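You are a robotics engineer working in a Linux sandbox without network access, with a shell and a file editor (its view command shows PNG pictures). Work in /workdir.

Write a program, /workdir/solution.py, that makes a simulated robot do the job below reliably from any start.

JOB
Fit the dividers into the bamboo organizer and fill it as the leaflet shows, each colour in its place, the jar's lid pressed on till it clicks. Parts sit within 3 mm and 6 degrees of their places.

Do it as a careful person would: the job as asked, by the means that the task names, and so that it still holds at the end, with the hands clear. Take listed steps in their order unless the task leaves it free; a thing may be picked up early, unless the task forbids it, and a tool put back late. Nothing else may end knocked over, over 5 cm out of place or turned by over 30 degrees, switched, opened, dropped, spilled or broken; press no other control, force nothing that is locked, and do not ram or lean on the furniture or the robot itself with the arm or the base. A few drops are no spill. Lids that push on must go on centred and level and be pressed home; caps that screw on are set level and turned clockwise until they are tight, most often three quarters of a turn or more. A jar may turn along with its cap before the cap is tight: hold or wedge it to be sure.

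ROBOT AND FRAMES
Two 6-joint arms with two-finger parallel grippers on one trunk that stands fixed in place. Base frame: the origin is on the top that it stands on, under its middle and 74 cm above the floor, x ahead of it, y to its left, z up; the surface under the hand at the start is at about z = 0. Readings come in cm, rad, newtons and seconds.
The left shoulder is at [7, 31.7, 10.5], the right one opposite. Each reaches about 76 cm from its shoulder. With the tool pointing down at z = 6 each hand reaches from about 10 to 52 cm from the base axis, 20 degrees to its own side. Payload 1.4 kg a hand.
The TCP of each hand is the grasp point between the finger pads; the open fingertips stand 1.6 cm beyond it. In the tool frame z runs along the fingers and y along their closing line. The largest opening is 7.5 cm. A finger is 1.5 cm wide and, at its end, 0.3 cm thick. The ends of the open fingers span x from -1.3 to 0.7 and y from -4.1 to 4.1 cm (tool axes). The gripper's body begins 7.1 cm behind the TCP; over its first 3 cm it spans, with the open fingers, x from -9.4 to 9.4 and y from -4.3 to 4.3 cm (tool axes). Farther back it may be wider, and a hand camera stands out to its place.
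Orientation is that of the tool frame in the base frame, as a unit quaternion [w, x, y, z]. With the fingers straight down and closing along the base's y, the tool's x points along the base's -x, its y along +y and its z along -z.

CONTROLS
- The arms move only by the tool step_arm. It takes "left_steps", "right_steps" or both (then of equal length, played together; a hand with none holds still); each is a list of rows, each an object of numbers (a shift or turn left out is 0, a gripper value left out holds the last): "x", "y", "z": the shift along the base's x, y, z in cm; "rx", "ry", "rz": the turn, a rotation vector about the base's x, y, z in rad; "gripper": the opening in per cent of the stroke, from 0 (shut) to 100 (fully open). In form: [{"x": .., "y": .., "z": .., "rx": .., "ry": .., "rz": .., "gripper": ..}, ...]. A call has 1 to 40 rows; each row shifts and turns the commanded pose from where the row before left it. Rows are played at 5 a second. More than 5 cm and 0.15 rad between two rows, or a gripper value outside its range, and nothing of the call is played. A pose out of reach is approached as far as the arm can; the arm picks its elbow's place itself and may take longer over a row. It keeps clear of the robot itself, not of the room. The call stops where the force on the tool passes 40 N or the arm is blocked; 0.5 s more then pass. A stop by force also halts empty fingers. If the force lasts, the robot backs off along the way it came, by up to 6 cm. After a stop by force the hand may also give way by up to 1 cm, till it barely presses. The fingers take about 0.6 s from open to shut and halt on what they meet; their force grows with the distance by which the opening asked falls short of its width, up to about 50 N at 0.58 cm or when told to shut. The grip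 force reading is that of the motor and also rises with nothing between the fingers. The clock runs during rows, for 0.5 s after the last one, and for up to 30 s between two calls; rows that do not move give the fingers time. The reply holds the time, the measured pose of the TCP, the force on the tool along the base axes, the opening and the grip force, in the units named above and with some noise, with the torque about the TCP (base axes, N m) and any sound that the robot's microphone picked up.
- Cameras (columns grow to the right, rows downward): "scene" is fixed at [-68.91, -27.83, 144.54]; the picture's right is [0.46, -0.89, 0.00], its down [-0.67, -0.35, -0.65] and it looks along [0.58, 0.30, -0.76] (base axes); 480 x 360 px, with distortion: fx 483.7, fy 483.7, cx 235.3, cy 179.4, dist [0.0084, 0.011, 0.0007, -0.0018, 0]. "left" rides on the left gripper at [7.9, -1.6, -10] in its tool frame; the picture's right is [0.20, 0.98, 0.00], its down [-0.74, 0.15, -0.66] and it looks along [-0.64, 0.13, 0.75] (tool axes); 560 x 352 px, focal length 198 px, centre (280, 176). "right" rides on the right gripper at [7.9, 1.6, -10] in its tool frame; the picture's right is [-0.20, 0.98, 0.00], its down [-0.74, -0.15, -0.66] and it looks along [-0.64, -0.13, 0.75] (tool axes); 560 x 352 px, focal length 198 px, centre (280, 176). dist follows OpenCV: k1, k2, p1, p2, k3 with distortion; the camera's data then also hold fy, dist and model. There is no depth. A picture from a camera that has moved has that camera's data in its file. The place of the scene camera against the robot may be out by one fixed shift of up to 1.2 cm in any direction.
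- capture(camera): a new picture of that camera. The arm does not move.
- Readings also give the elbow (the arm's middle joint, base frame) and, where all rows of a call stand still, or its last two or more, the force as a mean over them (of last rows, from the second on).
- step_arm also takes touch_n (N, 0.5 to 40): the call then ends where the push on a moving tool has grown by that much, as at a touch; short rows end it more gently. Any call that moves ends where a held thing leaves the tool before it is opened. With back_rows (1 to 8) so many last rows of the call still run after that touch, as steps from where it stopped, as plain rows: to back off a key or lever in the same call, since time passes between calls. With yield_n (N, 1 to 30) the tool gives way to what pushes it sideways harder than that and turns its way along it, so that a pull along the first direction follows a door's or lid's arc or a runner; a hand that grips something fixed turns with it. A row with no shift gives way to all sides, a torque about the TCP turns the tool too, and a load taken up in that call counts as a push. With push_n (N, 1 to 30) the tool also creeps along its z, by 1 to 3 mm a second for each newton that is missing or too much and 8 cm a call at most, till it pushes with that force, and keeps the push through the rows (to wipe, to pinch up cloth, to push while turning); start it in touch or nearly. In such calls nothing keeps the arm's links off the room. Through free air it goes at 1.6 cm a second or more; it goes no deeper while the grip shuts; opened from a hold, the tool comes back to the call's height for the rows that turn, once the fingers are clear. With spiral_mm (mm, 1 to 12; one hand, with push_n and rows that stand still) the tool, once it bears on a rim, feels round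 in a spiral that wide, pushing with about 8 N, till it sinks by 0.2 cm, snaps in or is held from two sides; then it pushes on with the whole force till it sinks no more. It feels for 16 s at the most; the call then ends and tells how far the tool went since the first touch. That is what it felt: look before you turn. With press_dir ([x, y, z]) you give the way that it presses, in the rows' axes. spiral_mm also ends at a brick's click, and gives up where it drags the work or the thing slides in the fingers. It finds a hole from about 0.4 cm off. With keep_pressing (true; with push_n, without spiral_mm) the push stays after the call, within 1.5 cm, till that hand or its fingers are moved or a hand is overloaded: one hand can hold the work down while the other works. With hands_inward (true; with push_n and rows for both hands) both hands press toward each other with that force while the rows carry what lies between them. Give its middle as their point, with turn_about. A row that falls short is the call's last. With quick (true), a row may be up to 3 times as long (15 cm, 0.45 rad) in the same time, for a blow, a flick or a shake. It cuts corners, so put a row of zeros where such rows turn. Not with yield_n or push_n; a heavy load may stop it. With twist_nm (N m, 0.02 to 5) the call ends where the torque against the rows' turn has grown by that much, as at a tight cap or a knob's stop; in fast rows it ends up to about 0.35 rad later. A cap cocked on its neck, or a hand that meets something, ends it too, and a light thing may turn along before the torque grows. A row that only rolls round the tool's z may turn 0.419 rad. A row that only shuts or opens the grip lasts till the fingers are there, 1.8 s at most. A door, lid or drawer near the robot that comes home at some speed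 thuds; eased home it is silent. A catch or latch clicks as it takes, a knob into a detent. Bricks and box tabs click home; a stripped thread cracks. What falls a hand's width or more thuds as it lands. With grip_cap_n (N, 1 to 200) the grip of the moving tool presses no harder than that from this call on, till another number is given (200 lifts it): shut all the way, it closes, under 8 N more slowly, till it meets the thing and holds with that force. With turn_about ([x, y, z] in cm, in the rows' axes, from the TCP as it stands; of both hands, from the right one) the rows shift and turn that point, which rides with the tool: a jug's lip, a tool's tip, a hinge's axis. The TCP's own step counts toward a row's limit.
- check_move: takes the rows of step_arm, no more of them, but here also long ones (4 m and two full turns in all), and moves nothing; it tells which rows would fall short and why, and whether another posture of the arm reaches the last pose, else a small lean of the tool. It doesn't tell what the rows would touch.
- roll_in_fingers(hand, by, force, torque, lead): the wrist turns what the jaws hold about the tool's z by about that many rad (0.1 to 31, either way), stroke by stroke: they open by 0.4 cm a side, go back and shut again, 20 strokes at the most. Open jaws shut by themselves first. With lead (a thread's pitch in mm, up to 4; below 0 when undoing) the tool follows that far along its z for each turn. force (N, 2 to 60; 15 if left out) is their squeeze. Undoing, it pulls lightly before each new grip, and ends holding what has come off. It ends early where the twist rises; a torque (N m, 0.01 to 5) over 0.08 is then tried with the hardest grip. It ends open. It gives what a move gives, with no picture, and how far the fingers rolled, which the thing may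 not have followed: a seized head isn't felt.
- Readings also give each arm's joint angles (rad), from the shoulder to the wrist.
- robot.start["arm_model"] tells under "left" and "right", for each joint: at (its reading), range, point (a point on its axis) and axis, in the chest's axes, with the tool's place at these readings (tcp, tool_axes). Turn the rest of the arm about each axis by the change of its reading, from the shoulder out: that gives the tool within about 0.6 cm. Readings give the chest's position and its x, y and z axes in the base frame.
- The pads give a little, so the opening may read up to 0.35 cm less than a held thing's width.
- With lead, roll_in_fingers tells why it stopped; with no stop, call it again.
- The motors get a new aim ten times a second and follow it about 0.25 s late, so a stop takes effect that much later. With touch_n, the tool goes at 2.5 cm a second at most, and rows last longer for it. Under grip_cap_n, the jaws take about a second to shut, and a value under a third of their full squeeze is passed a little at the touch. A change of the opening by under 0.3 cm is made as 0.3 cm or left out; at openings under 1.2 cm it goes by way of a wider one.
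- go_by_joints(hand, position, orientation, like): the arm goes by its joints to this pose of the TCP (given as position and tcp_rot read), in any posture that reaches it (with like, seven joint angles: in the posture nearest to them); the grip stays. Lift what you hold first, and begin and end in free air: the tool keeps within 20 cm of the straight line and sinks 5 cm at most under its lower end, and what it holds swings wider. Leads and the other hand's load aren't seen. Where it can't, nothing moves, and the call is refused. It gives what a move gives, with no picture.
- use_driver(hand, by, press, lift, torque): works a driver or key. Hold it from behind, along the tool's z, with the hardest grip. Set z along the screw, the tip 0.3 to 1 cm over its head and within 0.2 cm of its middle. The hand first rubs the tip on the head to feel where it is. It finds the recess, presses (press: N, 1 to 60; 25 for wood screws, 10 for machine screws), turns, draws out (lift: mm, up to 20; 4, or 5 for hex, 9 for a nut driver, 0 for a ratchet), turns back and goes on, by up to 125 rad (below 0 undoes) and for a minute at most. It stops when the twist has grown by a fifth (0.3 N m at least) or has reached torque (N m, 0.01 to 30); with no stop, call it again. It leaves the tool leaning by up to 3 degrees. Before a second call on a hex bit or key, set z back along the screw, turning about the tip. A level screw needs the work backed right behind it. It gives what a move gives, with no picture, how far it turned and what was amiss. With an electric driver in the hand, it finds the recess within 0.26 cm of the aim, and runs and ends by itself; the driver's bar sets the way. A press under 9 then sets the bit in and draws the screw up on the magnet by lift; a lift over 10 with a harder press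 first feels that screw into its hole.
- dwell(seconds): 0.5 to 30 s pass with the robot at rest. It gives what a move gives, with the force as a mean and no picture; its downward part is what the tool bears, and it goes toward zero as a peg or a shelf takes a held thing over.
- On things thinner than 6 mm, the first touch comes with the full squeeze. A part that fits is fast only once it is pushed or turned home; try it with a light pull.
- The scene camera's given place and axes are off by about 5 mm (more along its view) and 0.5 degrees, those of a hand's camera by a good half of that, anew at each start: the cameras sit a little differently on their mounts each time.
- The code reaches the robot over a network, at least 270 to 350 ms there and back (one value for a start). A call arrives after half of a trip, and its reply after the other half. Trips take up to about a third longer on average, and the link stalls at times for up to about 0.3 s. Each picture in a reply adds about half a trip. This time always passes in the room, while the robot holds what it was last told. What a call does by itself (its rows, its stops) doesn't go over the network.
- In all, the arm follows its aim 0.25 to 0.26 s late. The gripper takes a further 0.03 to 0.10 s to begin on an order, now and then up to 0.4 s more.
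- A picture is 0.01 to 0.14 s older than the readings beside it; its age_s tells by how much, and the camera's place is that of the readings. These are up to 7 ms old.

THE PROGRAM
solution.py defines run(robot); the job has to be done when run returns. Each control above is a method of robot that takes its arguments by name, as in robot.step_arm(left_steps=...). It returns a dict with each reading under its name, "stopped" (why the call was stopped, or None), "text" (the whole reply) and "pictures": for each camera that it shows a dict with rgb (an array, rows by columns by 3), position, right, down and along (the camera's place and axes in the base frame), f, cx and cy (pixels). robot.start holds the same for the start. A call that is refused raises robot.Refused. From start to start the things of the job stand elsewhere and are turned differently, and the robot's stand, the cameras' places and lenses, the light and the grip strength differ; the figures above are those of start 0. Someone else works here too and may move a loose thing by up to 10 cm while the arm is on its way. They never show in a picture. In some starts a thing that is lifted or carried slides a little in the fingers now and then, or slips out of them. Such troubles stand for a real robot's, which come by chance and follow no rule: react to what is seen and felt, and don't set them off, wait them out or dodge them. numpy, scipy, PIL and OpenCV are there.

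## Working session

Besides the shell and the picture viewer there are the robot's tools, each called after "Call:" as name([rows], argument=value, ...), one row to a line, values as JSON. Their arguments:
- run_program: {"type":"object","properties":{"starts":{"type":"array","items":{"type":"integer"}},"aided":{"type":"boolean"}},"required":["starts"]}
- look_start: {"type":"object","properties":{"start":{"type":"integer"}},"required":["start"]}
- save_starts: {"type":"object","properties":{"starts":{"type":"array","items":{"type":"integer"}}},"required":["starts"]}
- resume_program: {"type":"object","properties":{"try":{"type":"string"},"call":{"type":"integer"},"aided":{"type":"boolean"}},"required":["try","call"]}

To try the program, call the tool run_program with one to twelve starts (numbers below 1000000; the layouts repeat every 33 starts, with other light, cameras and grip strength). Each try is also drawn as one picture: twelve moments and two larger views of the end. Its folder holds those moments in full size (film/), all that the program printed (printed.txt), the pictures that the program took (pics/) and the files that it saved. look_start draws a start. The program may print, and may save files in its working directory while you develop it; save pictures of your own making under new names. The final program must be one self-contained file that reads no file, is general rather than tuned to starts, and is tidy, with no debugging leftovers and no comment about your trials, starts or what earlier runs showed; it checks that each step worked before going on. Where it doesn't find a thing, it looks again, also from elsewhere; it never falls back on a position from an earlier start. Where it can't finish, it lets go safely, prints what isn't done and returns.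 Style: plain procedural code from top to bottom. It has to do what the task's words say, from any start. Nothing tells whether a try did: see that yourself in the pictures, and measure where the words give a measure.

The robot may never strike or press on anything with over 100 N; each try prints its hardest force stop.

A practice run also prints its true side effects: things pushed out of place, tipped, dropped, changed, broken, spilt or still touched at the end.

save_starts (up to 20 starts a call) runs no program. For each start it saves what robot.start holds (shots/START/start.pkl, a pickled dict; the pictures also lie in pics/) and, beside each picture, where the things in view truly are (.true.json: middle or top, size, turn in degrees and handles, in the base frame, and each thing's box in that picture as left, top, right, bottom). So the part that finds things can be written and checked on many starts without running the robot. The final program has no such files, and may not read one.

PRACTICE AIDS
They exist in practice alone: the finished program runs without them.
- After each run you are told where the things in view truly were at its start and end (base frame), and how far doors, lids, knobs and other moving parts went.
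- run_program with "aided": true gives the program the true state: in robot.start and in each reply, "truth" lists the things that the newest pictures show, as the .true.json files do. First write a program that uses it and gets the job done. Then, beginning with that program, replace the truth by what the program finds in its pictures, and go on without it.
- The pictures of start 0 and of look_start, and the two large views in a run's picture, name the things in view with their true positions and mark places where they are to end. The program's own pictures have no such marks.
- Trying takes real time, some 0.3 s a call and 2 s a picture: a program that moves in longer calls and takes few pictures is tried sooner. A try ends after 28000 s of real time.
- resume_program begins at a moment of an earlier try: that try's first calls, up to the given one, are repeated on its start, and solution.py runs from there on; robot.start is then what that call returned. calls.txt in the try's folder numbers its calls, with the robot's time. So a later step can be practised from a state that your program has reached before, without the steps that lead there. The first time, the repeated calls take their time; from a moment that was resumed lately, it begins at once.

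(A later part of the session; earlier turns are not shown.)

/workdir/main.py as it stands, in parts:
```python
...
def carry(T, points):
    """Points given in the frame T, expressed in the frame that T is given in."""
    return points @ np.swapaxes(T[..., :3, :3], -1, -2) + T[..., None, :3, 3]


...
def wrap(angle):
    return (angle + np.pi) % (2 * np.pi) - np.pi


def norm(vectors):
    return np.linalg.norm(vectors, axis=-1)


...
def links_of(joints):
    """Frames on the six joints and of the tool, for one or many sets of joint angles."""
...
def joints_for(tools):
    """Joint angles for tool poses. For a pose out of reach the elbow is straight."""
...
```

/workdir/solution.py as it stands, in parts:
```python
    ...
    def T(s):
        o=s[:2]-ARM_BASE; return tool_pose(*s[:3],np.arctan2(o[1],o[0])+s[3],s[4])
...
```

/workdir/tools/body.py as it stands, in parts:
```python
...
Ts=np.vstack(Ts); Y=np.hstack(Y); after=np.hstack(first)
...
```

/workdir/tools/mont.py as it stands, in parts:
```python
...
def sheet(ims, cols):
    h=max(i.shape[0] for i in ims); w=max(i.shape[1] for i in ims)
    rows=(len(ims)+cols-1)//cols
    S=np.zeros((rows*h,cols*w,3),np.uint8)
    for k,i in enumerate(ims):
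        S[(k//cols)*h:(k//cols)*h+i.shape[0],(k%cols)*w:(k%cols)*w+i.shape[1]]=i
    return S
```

View /workdir/v/a.png

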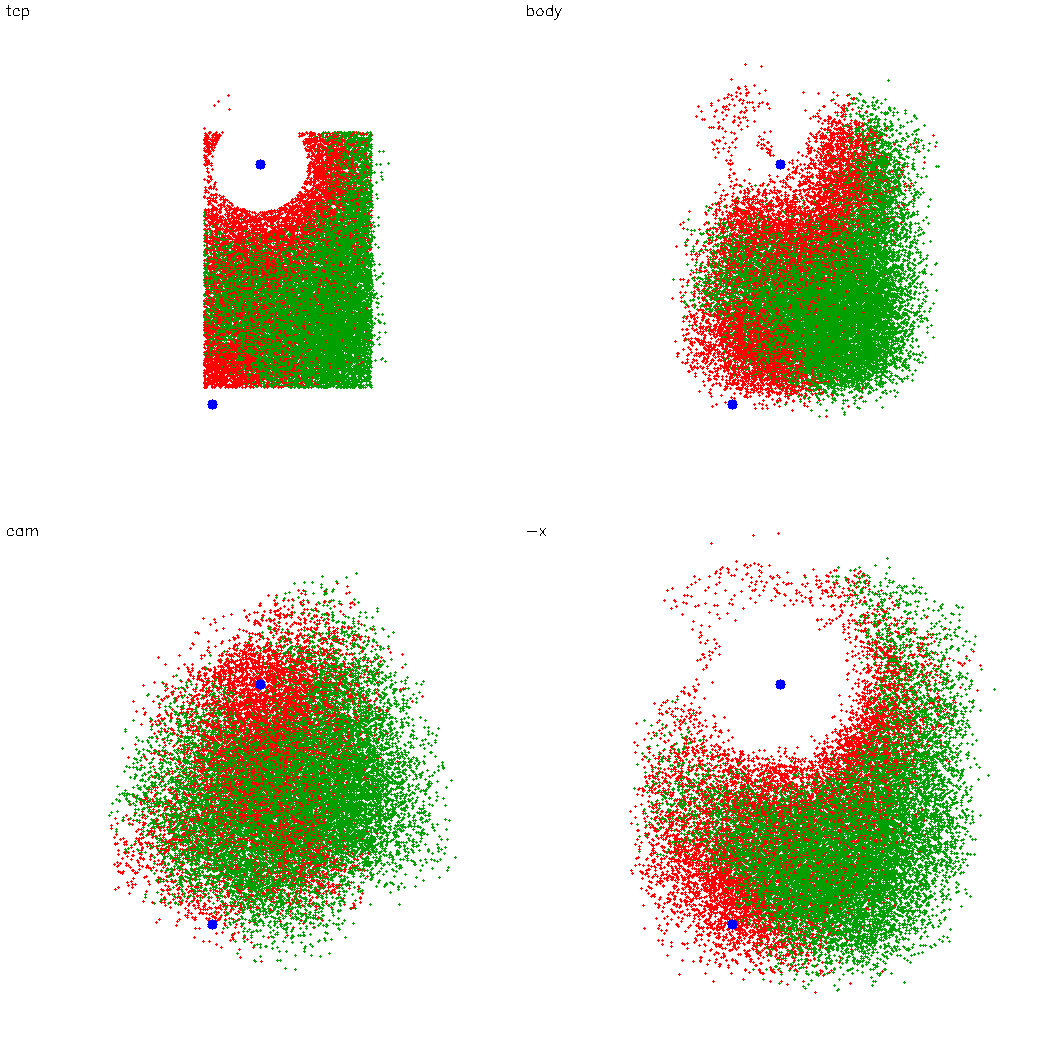

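```bash
cd /workdir/tools; export OMP_NUM_THREADS=1; cat > body2.py <<'EOF'
from body import *
from scipy.optimize import minimize
m=~after; T=Ts[m]; y=Y[m]; print(len(y),y.sum())
L=links_of(joints_for(T)); sh,el=L[1][:,:3,3],L[2][:,:3,3]
def seg(P,a,b):
    a=np.broadcast_to(a,(len(P),3))[:,None]; b=np.broadcast_to(b,(len(P),3))[:,None]; d=b-a
    t=(((P-a)*d).sum(-1)/(d*d).sum(-1)).clip(0,1); return norm(P-a-t[...,None]*d)
B=np.vstack([HAND_BALLS,[(0,0,0,2),(-2,0,-4.5,3)]])
P=carry(T,B[:,:3])
F={'base':seg(P,np.array([6,30,0.]),np.array([6,30,10.5])),'upper':seg(P,sh,el),'trunk':seg(P,np.array([0,0,0.]),np.array([0,0,60.])),'beam':seg(P,np.array([0,0,10.5]),np.array([6,30,10.5]))}
# greedy: for each (body, ball) the largest threshold with >=93% refused among the unexplained
left=np.ones(len(y),bool)
for it in range(14):
    best=None
    for k,d in F.items():
        for j in range(len(B)):
            o=np.argsort(d[left,j]); g=np.cumsum(np.where(y[left][o],1,-1.0)); i=g.argmax()
            if best is None or g[i]>best[0]: best=(g[i],k,j,d[left,j][o][i],i+1,y[left][o][:i+1].mean())
    print(best[1],B[best[2]],'thr %.1f n %d pure %.2f'%best[3:]); left&=F[best[1]][:,best[2]]>best[3]
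print('left refused',y[left].sum(),'of',left.sum())
pickle.dump((T[left&y]),open('/tmp/left.pkl','wb'))
for t in T[left&y][:25]:
    o=t[:2,3]-ARM_BASE; print(t[:3,3],'h %.0f'%(wrap(np.arctan2(-t[1,0],-t[0,0])-np.arctan2(o[1],o[0]))/DEG),'tilt %.0f'%(-np.arcsin(t[2,0])/DEG),joints_for(t))
EOF
python3 body2.py
```

```text
16203 1341
upper [-2.   0.  -4.5  3. ] thr 9.2 n 387 pure 0.84
upper [  8.7  -1.7 -11.    2.1] thr 5.4 n 262 pure 0.81
trunk [ -4.3   0.  -10.    3. ] thr 6.3 n 261 pure 0.70
beam [ -4.3   0.  -10.    3. ] thr 4.0 n 47 pure 0.83
trunk [0. 0. 0. 2.] thr 5.1 n 21 pure 1.00
base [  8.7  -1.7 -11.    2.1] thr 7.1 n 24 pure 0.83
trunk [ -1.6   2.6 -13.    2.4] thr 6.5 n 41 pure 0.68
base [-1.6 -2.6 -9.3  2.4] thr 9.8 n 22 pure 0.73
upper [-1.6  2.6 -9.3  2.4] thr 7.6 n 14 pure 0.79
trunk [  4.  -1. -11.   2.] thr 3.8 n 17 pure 0.71
upper [0. 0. 0. 2.] thr 6.3 n 8 pure 0.88
beam [ -7.   -2.6 -13.    2.4] thr 2.3 n 7 pure 0.86
upper [  4.  -1. -11.   2.] thr 6.6 n 6 pure 0.83
trunk [-7.  -2.6 -9.3  2.4] thr 3.3 n 18 pure 0.61
left refused 445 of 15068
[ 7.79 18.08  4.67] h -86 tilt 4 [ 1.68 -0.58  2.53  1.16  1.51 -1.24]
[10.7   2.57  8.25] h -41 tilt -6 [ 1.52  0.25  1.74  1.24  1.63 -0.59]
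[3.09 9.08 7.85] h 82 tilt 27 [ 1.88 -0.23  2.2   1.18  2.04  1.6 ]
[3.14 4.08 8.57] h 101 tilt -32 [1.2  0.09 2.09 1.14 1.04 1.23]
[17.3  26.25  7.22] h 109 tilt 0 [-0.05 -0.65  2.47  1.32  1.57  1.52]
[ 3.3  17.    6.77] h -97 tilt -36 [ 2.62 -0.11  2.44  1.27  2.02 -0.73]
[ 1.19 19.28  6.52] h -76 tilt -34 [ 2.7  -0.04  2.37  1.31  1.9  -0.54]
[ 9.35 10.21  5.65] h -41 tilt -18 [ 1.65  0.15  2.04  1.22  1.75 -0.46]
[6.53 2.04 5.86] h 10 tilt 20 [ 1.56 -0.09  2.17  0.71  1.63  0.17]
[6.65 9.3  5.85] h -11 tilt -0 [ 1.57 -0.04  2.14  1.05  1.57 -0.16]
[5.6  5.5  5.77] h 75 tilt 37 [ 1.86 -0.09  2.21  1.03  2.22  1.58]
[ 6.91 12.31  7.65] h -47 tilt -13 [ 1.77 -0.04  2.12  1.25  1.69 -0.56]
[ 6.59 17.21  7.6 ] h 109 tilt -8 [ 0.98 -0.58  2.46  1.29  1.43  1.35]
[ 8.78 17.36  7.09] h 110 tilt 5 [ 1.13 -0.6   2.44  1.31  1.66  1.7 ]
[7.23 7.11 8.16] h 81 tilt 46 [ 1.9  -0.06  2.14  1.28  2.34  1.88]
[-0.56 14.91  9.33] h -9 tilt 20 [ 1.97 -0.59  2.36  1.03  1.51 -0.15]
[ 1.05 12.42  5.09] h -46 tilt 3 [ 1.97 -0.22  2.31  1.01  1.54 -0.69]
[ 4.16 18.79  5.71] h -88 tilt 10 [ 1.86 -0.65  2.51  1.25  1.4  -1.4 ]
[-0.73  9.3  10.9 ] h -112 tilt 12 [ 1.93 -0.2   2.05  1.37  1.38 -1.93]
[ 6.68 11.22 10.28] h -76 tilt -11 [ 1.87 -0.17  2.11  1.3   1.73 -0.98]
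[11.58 19.45  6.14] h -57 tilt 6 [ 1.24 -0.57  2.47  1.17  1.49 -0.84]
[ 6.36 19.72  7.36] h 57 tilt -33 [ 0.98 -0.01  2.3   1.38  1.34  0.38]
[ 4.96 14.22  7.45] h -60 tilt -11 [ 1.96 -0.18  2.24  1.23  1.7  -0.72]
[10.62 22.29  5.09] h 46 tilt -27 [ 0.58 -0.08  2.39  1.27  1.41  0.32]
[14.2  29.81 12.17] h -34 tilt -2 [ 0.24 -0.57  2.25  1.49  1.58 -0.37]
```

```bash
cd /workdir/tools; export OMP_NUM_THREADS=1; cat > body3.py <<'EOF'
from body import *
pts=np.array([(x,y,z) for x,z in ((0,1),(0,0),(0,-1.5),(-1,-3),(0,-3),(-2,-5),(0,-5),(-4,-7),(0,-7),(-4.4,-9),(-4.4,-12),(-1.6,-10),(-7,-10),(-4.4,-16)) for y in (-1.5,0,1.5)],float)
def hist(T):
    P=carry(T,pts).reshape(-1,3); return np.histogramdd(P,[np.arange(-8,22.1,1),np.arange(-6,40.1,1),np.arange(2,30.1,2)])[0]
a,b=hist(Ts[~Y]),hist(Ts[Y]); ims=[]
for k in range(12):
    f=a[...,k]/(a[...,k]+b[...,k]+1e-9); im=np.dstack([0*f,255*np.sqrt(f),255*(1-np.sqrt(f))]); im[(a+b)[...,k]<3]=255
    im=cv2.resize(im.transpose(1,0,2)[::-1].astype(np.uint8),None,fx=8,fy=8,interpolation=cv2.INTER_NEAREST)
    for c in((0,0),(6,30)): cv2.circle(im,(8*(c[0]+8),8*(40-c[1])),4,(255,0,0),-1)
    cv2.putText(im,'z%d'%(3+2*k),(3,14),0,.5,(0,0,0)); ims.append(im)
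cv2.imwrite('/workdir/v/a.png',sheet(ims,6))
EOF
python3 body3.py
```

```text
(no output)
```

View /workdir/v/a.png

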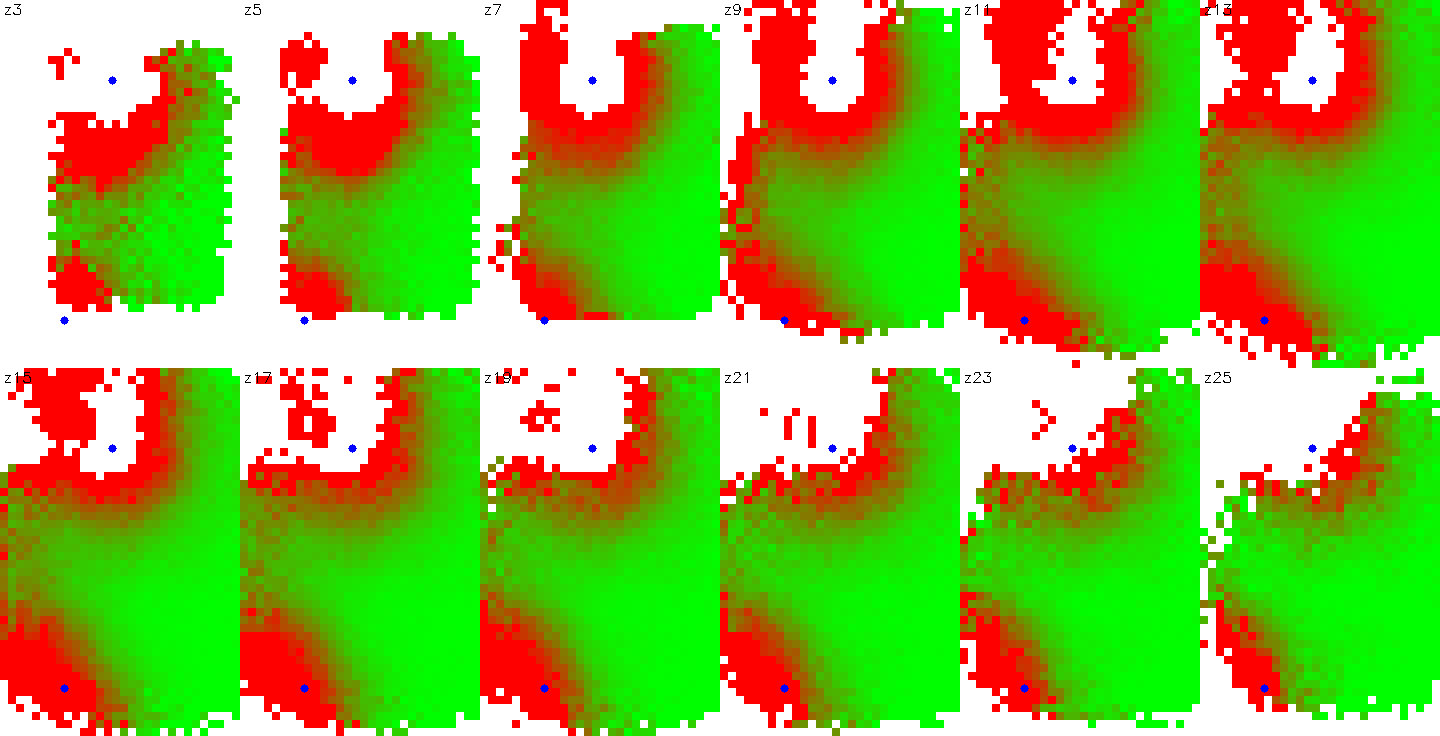

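```bash
cd /workdir/tools; export OMP_NUM_THREADS=1; cat > body4.py <<'EOF'
from body import *
from scipy.optimize import minimize
m=~after; T=Ts[m]; y=Y[m]
fin=np.array([(x,s*yy,z,0) for s in(-1,1) for x,yy,z in((0.7,2,1.4),(-.5,2,1.4),(.7,2.4,-1.2),(-2.5,2.4,-1.2),(.7,4.6,-6.6),(-8.2,4.6,-6.6),(.7,3.5,-4),(-5,3.5,-4))])
B=np.vstack([HAND_BALLS,fin]); P=carry(T,B[:,:3]).astype(np.float32); R=B[:,3].astype(np.float32)
near=(np.minimum(norm(P[...,:2]-[6,30])-R,norm(P[...,:2])-R).min(1)<13); P=P[near]; print('far refused',y[~near].sum(),(~near).sum()); y=y[near]; T=T[near]
def cyl(c,r,h):
    a=np.hypot(P[...,0]-c[0],P[...,1]-c[1])-r; b=P[...,2]-h
    return np.where((a>0)&(b>0),np.hypot(a,b),np.maximum(a,b))-R
def parts(p): return np.array([cyl(p[0:2],p[2],p[3]),cyl(p[4:6],p[6],p[7]),cyl(p[8:10],p[10],p[11]),cyl(p[12:14],p[14],99)])
def gap(p): return parts(p).min((0,2))
def loss(p): g=gap(p); z=np.where(y,g,-g)/0.4; return np.minimum(np.logaddexp(0,z),4+.1*z.clip(0)).mean()
p=np.array([6,28,9,5, 6,30,6,16, 0,0,7,7, 0,0,4.])
r=minimize(loss,p,method='Powell',options=dict(maxiter=4,xtol=.02)); p=r.x; g=gap(p); print(p,r.fun)
for lo,hi in zip([-9,-2,-1,-.5,0,.5,1,2,3],[-2,-1,-.5,0,.5,1,2,3,20]): k=(g>=lo)&(g<hi); print(lo,hi,k.sum(),'%.2f'%y[k].mean())
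pp=parts(p); w=pp.min(2).argmin(0); j=pp.min(0).argmin(1)
for k in np.flatnonzero(y&(g>1.5))[:25]:
    t=T[k]; o=t[:2,3]-ARM_BASE; print(t[:3,3],'h %.0f'%(wrap(np.arctan2(-t[1,0],-t[0,0])-np.arctan2(o[1],o[0]))/DEG),'tilt %.0f'%(-np.arcsin(t[2,0])/DEG),'g %.1f'%g[k],w[k],B[j[k]],joints_for(t))
EOF
time python3 body4.py
```

```text
far refused 0 1022
[  4.22  27.55   8.51   6.05   6.97  30.07   4.46  15.9  -17.96  -1.72   7.9    6.38  -4.82  -0.23   3.54] 0.15816214599871986
-9 -2 228 0.81
-2 -1 320 0.76
-1 -0.5 261 0.70
-0.5 0 380 0.58
0 0.5 484 0.37
0.5 1 562 0.22
1 2 1423 0.09
2 3 1752 0.03
3 20 9771 0.00
[10.7   2.57  8.25] h -41 tilt -6 g 3.5 3 [ -7.   -2.6 -13.    2.4] [ 1.52  0.25  1.74  1.24  1.63 -0.59]
[3.09 9.08 7.85] h 82 tilt 27 g 2.6 3 [ -1.6  -2.6 -13.    2.4] [ 1.88 -0.23  2.2   1.18  2.04  1.6 ]
[6.53 2.04 5.86] h 10 tilt 20 g 3.2 3 [ -4.4   0.  -17.    5. ] [ 1.56 -0.09  2.17  0.71  1.63  0.17]
[6.65 9.3  5.85] h -11 tilt -0 g 2.4 3 [ -7.   -2.6 -13.    2.4] [ 1.57 -0.04  2.14  1.05  1.57 -0.16]
[ 1.05 12.42  5.09] h -46 tilt 3 g 1.5 3 [-8.2  4.6 -6.6  0. ] [ 1.97 -0.22  2.31  1.01  1.54 -0.69]
[-0.73  9.3  10.9 ] h -112 tilt 12 g 1.6 3 [ -1.6   2.6 -13.    2.4] [ 1.93 -0.2   2.05  1.37  1.38 -1.93]
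[ 1.61 12.65  4.22] h 40 tilt -4 g 3.0 3 [ -7.   -2.6 -13.    2.4] [ 1.66 -0.1   2.27  1.03  1.53  0.54]
[ 4.96 14.22  7.45] h -60 tilt -11 g 2.2 3 [ -4.4   0.  -23.    5. ] [ 1.96 -0.18  2.24  1.23  1.7  -0.72]
[-0.18  8.16  6.22] h 67 tilt -35 g 1.6 3 [ 0.7 -4.6 -6.6  0. ] [1.44 0.35 1.93 1.33 1.17 0.67]
[11.08  5.26  6.66] h -54 tilt -7 g 2.1 3 [ -4.4   0.  -23.    5. ] [ 1.56  0.12  1.96  1.13  1.67 -0.76]
[6.46 4.98 4.56] h -75 tilt 16 g 2.3 3 [-7.   2.6 -9.3  2.4] [ 1.53 -0.06  2.18  0.95  1.29 -1.32]
[3.67 3.81 4.01] h 45 tilt -7 g 1.6 3 [ 0.7 -4.6 -6.6  0. ] [1.52 0.23 1.93 1.07 1.5  0.64]
[ 0.65 23.63  9.4 ] h -66 tilt -13 g 1.7 1 [ 0.7 -4.6 -6.6  0. ] [ 2.83 -0.47  2.37  1.44  1.7  -0.57]
[6.8  6.51 4.92] h -3 tilt -18 g 3.1 3 [ -1.6  -2.6 -13.    2.4] [ 1.55  0.37  1.79  1.3   1.58 -0.03]
[ 8.84 22.35  9.3 ] h 25 tilt -12 g 1.7 1 [0.7 2.  1.4 0. ] [ 1.   -0.38  2.32  1.42  1.52  0.22]
[ 5.49 15.45  5.17] h 9 tilt -29 g 2.5 0 [0.7 2.  1.4 0. ] [1.54 0.23 2.09 1.33 1.53 0.07]
[6.5  3.63 4.39] h -5 tilt 19 g 2.5 3 [-7.  -2.6 -9.3  2.4] [ 1.55 -0.12  2.26  0.67  1.54 -0.09]
[ 0.67 13.28  5.06] h 46 tilt -20 g 2.7 3 [-7.  -2.6 -9.3  2.4] [1.6  0.09 2.14 1.2  1.4  0.5 ]
[ 6.72 21.85  9.37] h -19 tilt -2 g 1.9 0 [-0.5 -2.   1.4  0. ] [ 1.61 -0.55  2.35  1.38  1.58 -0.2 ]
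[0.12 4.59 7.54] h -25 tilt 40 g 1.6 3 [-7.  -2.6 -9.3  2.4] [ 1.64 -0.43  2.45  0.52  1.2  -0.48]
[ 9.5  22.92 10.39] h -13 tilt -14 g 2.2 1 [ 0.7 -2.   1.4  0. ] [ 1.23 -0.36  2.27  1.47  1.6  -0.11]
[-0.64 10.68 11.8 ] h -67 tilt 6 g 2.1 3 [ -7.    2.6 -13.    2.4] [ 2.01 -0.23  2.04  1.28  1.48 -1.05]
[ 0.34 10.8  10.59] h -67 tilt 7 g 1.8 3 [-7.   2.6 -9.3  2.4] [ 1.97 -0.25  2.1   1.23  1.47 -1.05]
[ 6.75 10.23  7.96] h 9 tilt 37 g 1.7 1 [  8.7  -1.7 -11.    2.1] [ 1.61 -0.76  2.56  0.71  1.71  0.19]
[-0.79 11.19  7.63] h 60 tilt -24 g 1.9 3 [ -1.6  -2.6 -13.    2.4] [1.57 0.14 2.02 1.31 1.31 0.65]
real	0m22.092s
user	0m19.780s
sys	0m2.053s
```

```bash
cd /workdir/runs; for f in 01[1-9]_*/log.txt 02[01]_*/log.txt; do n=$(grep -c "closed" $f); e=$(grep -h "left the tool\|slipped\|TRUE inhand\|SOUND.*thud\|TRUE moved" $f | grep -v "moved bamboo" | cut -c1-110 | head -12); echo "== $f grips $n"; [ -n "$e" ] && echo "$e"; done 2>/dev/null | head -170
```

```text
== 011_start0/log.txt grips 2
== 011_start13/log.txt grips 3
== 011_start3/log.txt grips 1
== 012_start3/log.txt grips 0
== 013_start0/log.txt grips 5
== 013_start1/log.txt grips 2
== 013_start13/log.txt grips 4
== 013_start7/log.txt grips 7
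== 014_start0/log.txt grips 16
== 014_start1/log.txt grips 2
== 014_start13/log.txt grips 3
== 014_start19/log.txt grips 0
== 014_start3/log.txt grips 6
== 014_start7/log.txt grips 6
== 016_start1/log.txt grips 0
== 017_start1/log.txt grips 2
  52 STOP stopped in row 6 (left hand): the held thing left the tool; the commanded pose is now the measured o
  52 trouble the arm stopped: stopped in row 6 (left hand): the held thing left the tool; the commanded pose i
== 018_start1/log.txt grips 18
 237 TRUE inhand short divider [0.7  0.72 0.39] tilt 11 (11) op 0.33
 492 TRUE inhand stand [ 0.46  0.43 -0.46] tilt 2 (2) op 3.55
 494 TRUE inhand stand [ 0.45  0.53 -0.54] tilt 1 (0) op 3.55
== 018_start11/log.txt grips 18
 450 TRUE inhand blue polish [ 0.32 -0.51 -0.34] tilt 5 (5) op 1.66
 457 TRUE inhand blue polish [ 0.38 -0.4  -0.45] tilt 0 (-1) op 1.67
== 018_start15/log.txt grips 20
 160 TRUE inhand second long divider [ 0.64 -0.12 -0.05] tilt 12 (10) op 0.32
 183 TRUE inhand second long divider [ 0.04 -0.14  0.3 ] tilt 12 (11) op 0.32
 185 TRUE inhand second long divider [ 0.07 -0.1   0.35] tilt 14 (14) op 0.32
 187 TRUE inhand second long divider [ 0.05 -0.12  0.31] tilt 14 (14) op 0.32
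 189 TRUE inhand second long divider [ 0.08 -0.14  0.29] tilt 14 (14) op 0.32
 191 TRUE inhand second long divider [ 0.08 -0.15  0.29] tilt 14 (14) op 0.32
 193 TRUE inhand second long divider [ 0.09 -0.13  0.3 ] tilt 14 (14) op 0.32
 195 TRUE inhand second long divider [ 0.09 -0.1   0.32] tilt 14 (14) op 0.32
 197 TRUE inhand second long divider [ 0.1  -0.1   0.31] tilt 14 (14) op 0.32
 199 TRUE inhand second long divider [ 0.07 -0.2   0.33] tilt 14 (14) op 0.32
 201 TRUE inhand second long divider [ 0.12 -0.12  0.35] tilt 14 (14) op 0.32
 203 TRUE inhand second long divider [ 0.13 -0.1   0.36] tilt 14 (14) op 0.32
== 018_start19/log.txt grips 6
 213 TRUE inhand red polish [-0.21  0.37  0.02] tilt 6 (5) op 1.64
 219 TRUE inhand red polish [ 0.3  -0.01 -0.  ] tilt 6 (6) op 1.64
 327 TRUE inhand teal polish [-0.3   0.46 -0.36] tilt 0 (-4) op 1.68
 343 TRUE inhand teal polish [-0.16  0.35 -0.44] tilt 0 (-8) op 1.64
 345 TRUE inhand teal polish [-0.14  0.34 -0.44] tilt 0 (-9) op 1.64
== 018_start2/log.txt grips 13
 134 TRUE inhand first long divider [-0.56  1.64  0.07] tilt 12 (10) op 0.31
 162 TRUE inhand first long divider [-0.53  1.63  0.14] tilt 12 (10) op 0.31
 194 TRUE inhand first long divider [-0.6   1.81  0.09] tilt 13 (11) op 0.31
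 196 TRUE inhand first long divider [-0.71  1.84  0.31] tilt 14 (13) op 0.31
 382 TRUE inhand second long divider [-0.43  1.61  0.  ] tilt 12 (10) op 0.34
 429 TRUE inhand second long divider [-0.49  1.49 -0.01] tilt 13 (11) op 0.34
 431 TRUE inhand second long divider [-0.48  1.32  0.49] tilt 2 (2) op 0.34
 459 TRUE inhand second long divider [-0.69  1.76  0.09] tilt 13 (11) op 0.34
1157 TRUE inhand second cross divider [-0.43  1.11 -0.03] tilt 6 (5) op 0.34
1286 TRUE inhand short divider [-0.42  1.2   0.39] tilt 6 (-0) op 0.34
1305 TRUE inhand short divider [-0.25  1.16  0.41] tilt 1 (1) op 0.34
1503 TRUE inhand red polish [-0.3   1.4  -0.01] tilt 8 (8) op 1.64
== 018_start5/log.txt grips 18
 291 TRUE inhand red polish [-0.51 -0.53  0.14] tilt 5 (5) op 1.68
 313 TRUE inhand teal polish [-0.3  -0.45  0.07] tilt 9 (8) op 1.68
 316 TRUE inhand teal polish [-0.4  -0.51  0.11] tilt 6 (6) op 1.68
 319 TRUE inhand teal polish [-0.51 -0.57  0.18] tilt 6 (6) op 1.68
 333 TRUE inhand teal polish [-0.55 -0.55  0.23] tilt 11 (11) op 1.66
 446 TRUE inhand blue polish [ 0.01 -0.82 -0.37] tilt 1 (-8) op 1.68
 453 TRUE inhand blue polish [-0.14 -0.88 -0.29] tilt 7 (7) op 1.66
 460 TRUE inhand blue polish [ 0.1  -0.91 -0.25] tilt 6 (6) op 1.66
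 468 STOP stopped in row 4 (left hand): the held thing left the tool; the commanded pose is now the measured o
 468 TROUBLE blue polish the arm stopped: stopped in row 4 (left hand): the held thing left the tool; the comm
 560 TRUE moved blue nail polish [45.2 -3.   4.5] -> [44.5 -2.7  4.5] tilt 0
 560 TRUE inhand pink lipstick [-0.89 -0.24  0.14] tilt 6 (5) op 1.9
== 018_start6/log.txt grips 19
 251 TRUE inhand short divider [-0.   -0.37 -0.13] tilt 12 (11) op 0.34
 253 TRUE inhand short divider [-0.04 -0.25 -0.13] tilt 5 (5) op 0.34
 255 TRUE inhand short divider [-0.01 -0.34 -0.12] tilt 1 (-5) op 0.34
 257 TRUE inhand short divider [-0.06 -0.3  -0.26] tilt 1 (-5) op 0.34
 307 TRUE inhand red polish [ 0.53  0.08 -0.26] tilt 8 (8) op 1.67
 418 TRUE inhand blue polish [ 0.55  0.02 -0.39] tilt 6 (6) op 1.67
 422 TRUE inhand blue polish [ 0.61 -0.13 -0.57] tilt 7 (6) op 1.67
 432 TRUE inhand blue polish [ 0.62 -0.24 -0.43] tilt 6 (6) op 1.67
== 018_start9/log.txt grips 20
 621 STOP stopped in row 13 (left hand): the held thing left the tool; the commanded pose is now the measured 
 621 TROUBLE jar the arm stopped: stopped in row 13 (left hand): the held thing left the tool; the commanded p
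 624 TRUE moved cotton swab jar [15.5 -2.8  5.5] -> [26.5  1.3  2.5] tilt 90
 866 TRUE inhand lid [-0.37 -0.93  0.02] tilt 180 (180) op 5.12
 868 TRUE inhand lid [-0.47 -0.88  0.  ] tilt 179 (179) op 5.12
 871 TRUE inhand lid [-0.56 -0.67 -0.05] tilt 179 (179) op 5.12
 876 TRUE inhand lid [-0.64 -0.76 -0.18] tilt 179 (179) op 5.12
 878 TRUE inhand lid [-0.7  -0.63 -0.41] tilt 179 (178) op 5.12
 880 TRUE inhand lid [-0.62 -0.58 -0.3 ] tilt 178 (177) op 5.12
 882 TRUE inhand lid [-0.78 -0.7  -0.27] tilt 177 (177) op 5.12
 885 TRUE inhand lid [-0.71 -0.72 -0.2 ] tilt 177 (177) op 5.12
 888 TRUE inhand lid [-0.69 -0.67 -0.21] tilt 177 (177) op 5.12
== 019_start0/log.txt grips 1
  53 TRUE moved red nail polish [23.9 16.3  6.2] -> [23.9 16.3  4. ] tilt 0
== 019_start5/log.txt grips 3
  56 TRUE moved red nail polish [32.1  9.5  6.4] -> [32.   9.5  4. ] tilt 0
  84 TRUE moved teal nail polish [30.9 16.3  6.3] -> [30.9 16.3  4. ] tilt 0
 113 TRUE moved yellow nail polish [33.4 24.3  6.2] -> [33.6 24.2  4. ] tilt 0
== 021_start35/log.txt grips 0
== 021_start41/log.txt grips 6
 150 TRUE inhand first long divider [0.72 0.71 0.02] tilt 12 (11) op 0.32
== 021_start48/log.txt grips 0
== 021_start51/log.txt grips 17
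 215 TRUE inhand short divider [ 0.1  0.3 -0.4] tilt 5 (-4) op 0.32
 218 TRUE inhand short divider [ 0.13  0.39 -0.39] tilt 5 (-4) op 0.32
== 021_start52/log.txt grips 7
 181 TRUE inhand first cross divider [-1.14  0.   -0.42] tilt 3 (2) op 0.33
 256 TRUE inhand second cross divider [-0.35 -0.61  0.42] tilt 1 (0) op 0.35
== 021_start53/log.txt grips 3
 107 TRUE inhand first long divider [-0.27  0.22 -0.1 ] tilt 14 (12) op 0.32
 134 TRUE inhand first long divider [-0.41  0.13 -0.17] tilt 15 (13) op 0.32
== 021_start57/log.txt grips 19
== 021_start59/log.txt grips 0
== 021_start60/log.txt grips 0
== 021_start61/log.txt grips 8
 110 TRUE inhand second long divider [ 0.16  0.23 -0.71] tilt 1 (1) op 0.32
 143 TRUE inhand second long divider [ 0.61 -0.   -0.31] tilt 12 (10) op 0.32
```

```bash
cd /workdir/tools; export OMP_NUM_THREADS=1; ls ../runs/018_start9 | grep look | sed -n '/look_06[12]/p' | tr '\n' ' '; grep -n "" ../runs/018_start9/log.txt | sed -n '/ 621 STOP/,+12p' | cut -c1-160; python3 see.py 018_start9 619 624 627 629 631 633 raw=2 n=3
```

```text
look_0610.pkl look_0612.pkl look_0613.pkl look_0615.pkl look_0620.pkl look_0624.pkl look_0626.pkl look_0628.pkl 255: 621 STOP stopped in row 13 (left hand): the held thing left the tool; the commanded pose is now the measured one
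256: 621 TROUBLE jar the arm stopped: stopped in row 13 (left hand): the held thing left the tool; the commanded pose is now the measured one at ['put_in', 'tra
257: 622 dropped jar [25.65 12.61 11.51] None
258: 624 TRUE moved cotton swab jar [15.5 -2.8  5.5] -> [26.5  1.3  2.5] tilt 90
259: 624 weak jar 0.00 len 177
260: 626 weak jar 0.03 len 198
261: 628 weak jar 0.00 len 132
262: 630 weak jar 0.00 len 144
263: 632 weak jar 0.00 len 171
264: 640 weak jar 0.00 len 141
265: 642 weak jar 0.00 len 180
266: 644 weak jar 0.00 len 153
267: 646 weak jar 0.06 len 147
619 seen ['jar'] lost set()
624 seen ['lid', 'organizer'] lost {'jar'}
627 seen [] lost {'jar'}
629 seen ['organizer'] lost {'jar'}
631 seen ['organizer'] lost {'jar'}
633 seen ['lid'] lost {'jar'}
```

View /workdir/v/a.png

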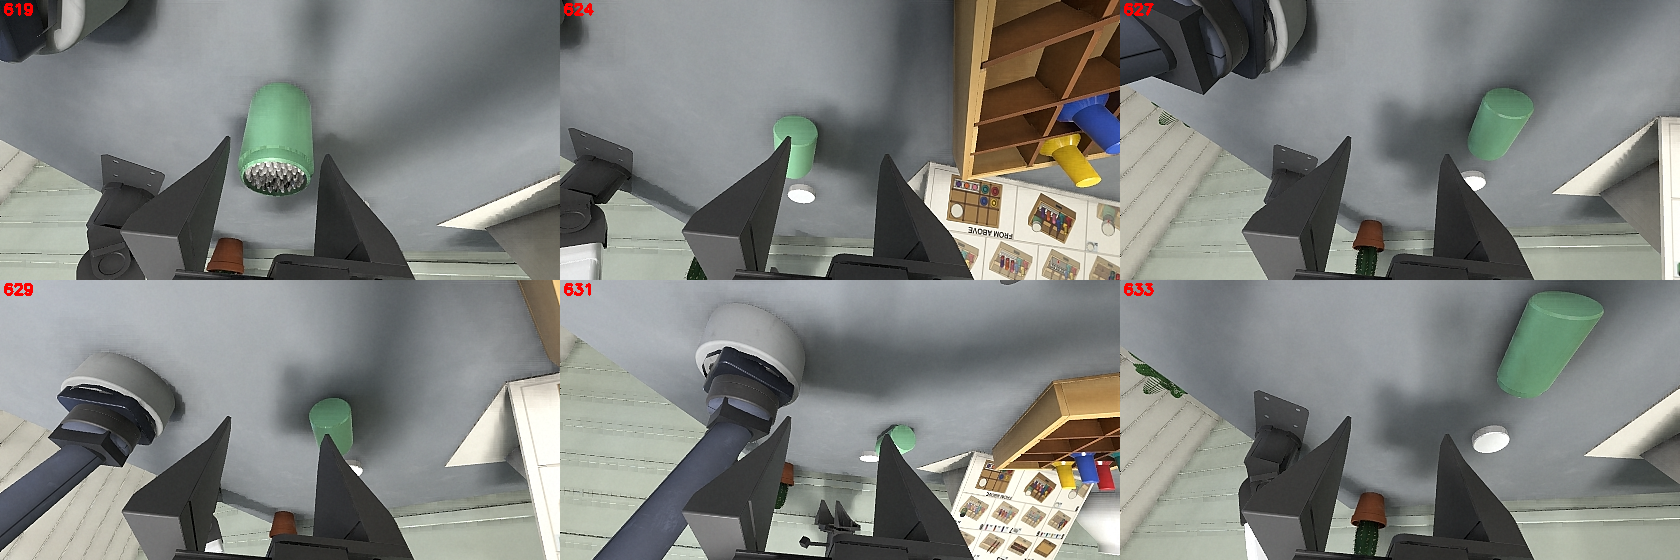

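```bash
cd /workdir/tools; export OMP_NUM_THREADS=1
cat > body5.py <<'EOF'
from body import *
from scipy.optimize import minimize
m=~after; T=Ts[m]; y=Y[m]
fin=np.array([(x,s*yy,z,0) for s in(-1,1) for x,yy,z in((0.7,2,1.4),(-.5,2,1.4),(.7,2.4,-1.2),(-2.5,2.4,-1.2),(.7,4.6,-6.6),(-8.2,4.6,-6.6),(.7,3.5,-4),(-5,3.5,-4))])
B=np.vstack([HAND_BALLS,fin]); P=carry(T,B[:,:3]).astype(np.float32); R=B[:,3].astype(np.float32)
def cyl(c,r,h,r2=None):
    rr=r if r2 is None else r+(r2-r)*P[...,2]/h
    a=np.hypot(P[...,0]-c[0],P[...,1]-c[1])-rr; b=P[...,2]-h
    return np.maximum(a,b)-R
def parts(p): return np.array([cyl(p[0:2],p[2],p[3]),cyl(p[4:6],p[6],p[7]),cyl(p[8:10],p[10],60,p[11])])
def gap(p): return parts(p).min((0,2))
def loss(p): g=gap(p); z=np.where(y,g,-g)/0.5; return (np.logaddexp(0,z)*np.where(y,2,1)).mean()
p=np.array([4.2,27.5,8.5,6, 6.5,30,5,16, -3,0,5,6.])
r=minimize(loss,p,method='Powell',options=dict(maxiter=4,xtol=.02)); p=r.x; g=gap(p); print(p,r.fun)
w=parts(p).min(2).argmin(0)
for lo,hi in zip([-9,-2,-1,-.5,0,.5,1,1.5,2,3],[-2,-1,-.5,0,.5,1,1.5,2,3,20]): k=(g>=lo)&(g<hi); print(lo,hi,k.sum(),'%.2f'%y[k].mean(),['%.2f'%y[k&(w==j)].mean() for j in range(3)])
EOF
python3 body5.py 2>&1 | grep -v Warn
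```

```text
[ 4.78 26.5   7.47  6.37  6.85 29.53  4.23 16.67 -3.73 -1.77  7.85 -2.29] 0.20127320612973423
-9 -2 308 0.85 ['0.91', '0.98', '0.79']
-2 -1 414 0.71 ['0.89', '0.77', '0.58']
-1 -0.5 336 0.62 ['0.88', '0.63', '0.46']
-0.5 0 461 0.45 ['0.59', '0.44', '0.36']
0 0.5 610 0.26 ['0.28', '0.26', '0.24']
0.5 1 759 0.14 ['0.08', '0.15', '0.18']
1 1.5 812 0.05 ['0.03', '0.05', '0.09']
1.5 2 944 0.04 ['0.01', '0.03', '0.08']
2 3 2158 0.01 ['0.00', '0.01', '0.03']
3 20 9401 0.00 ['0.00', '0.00', '0.00']
```

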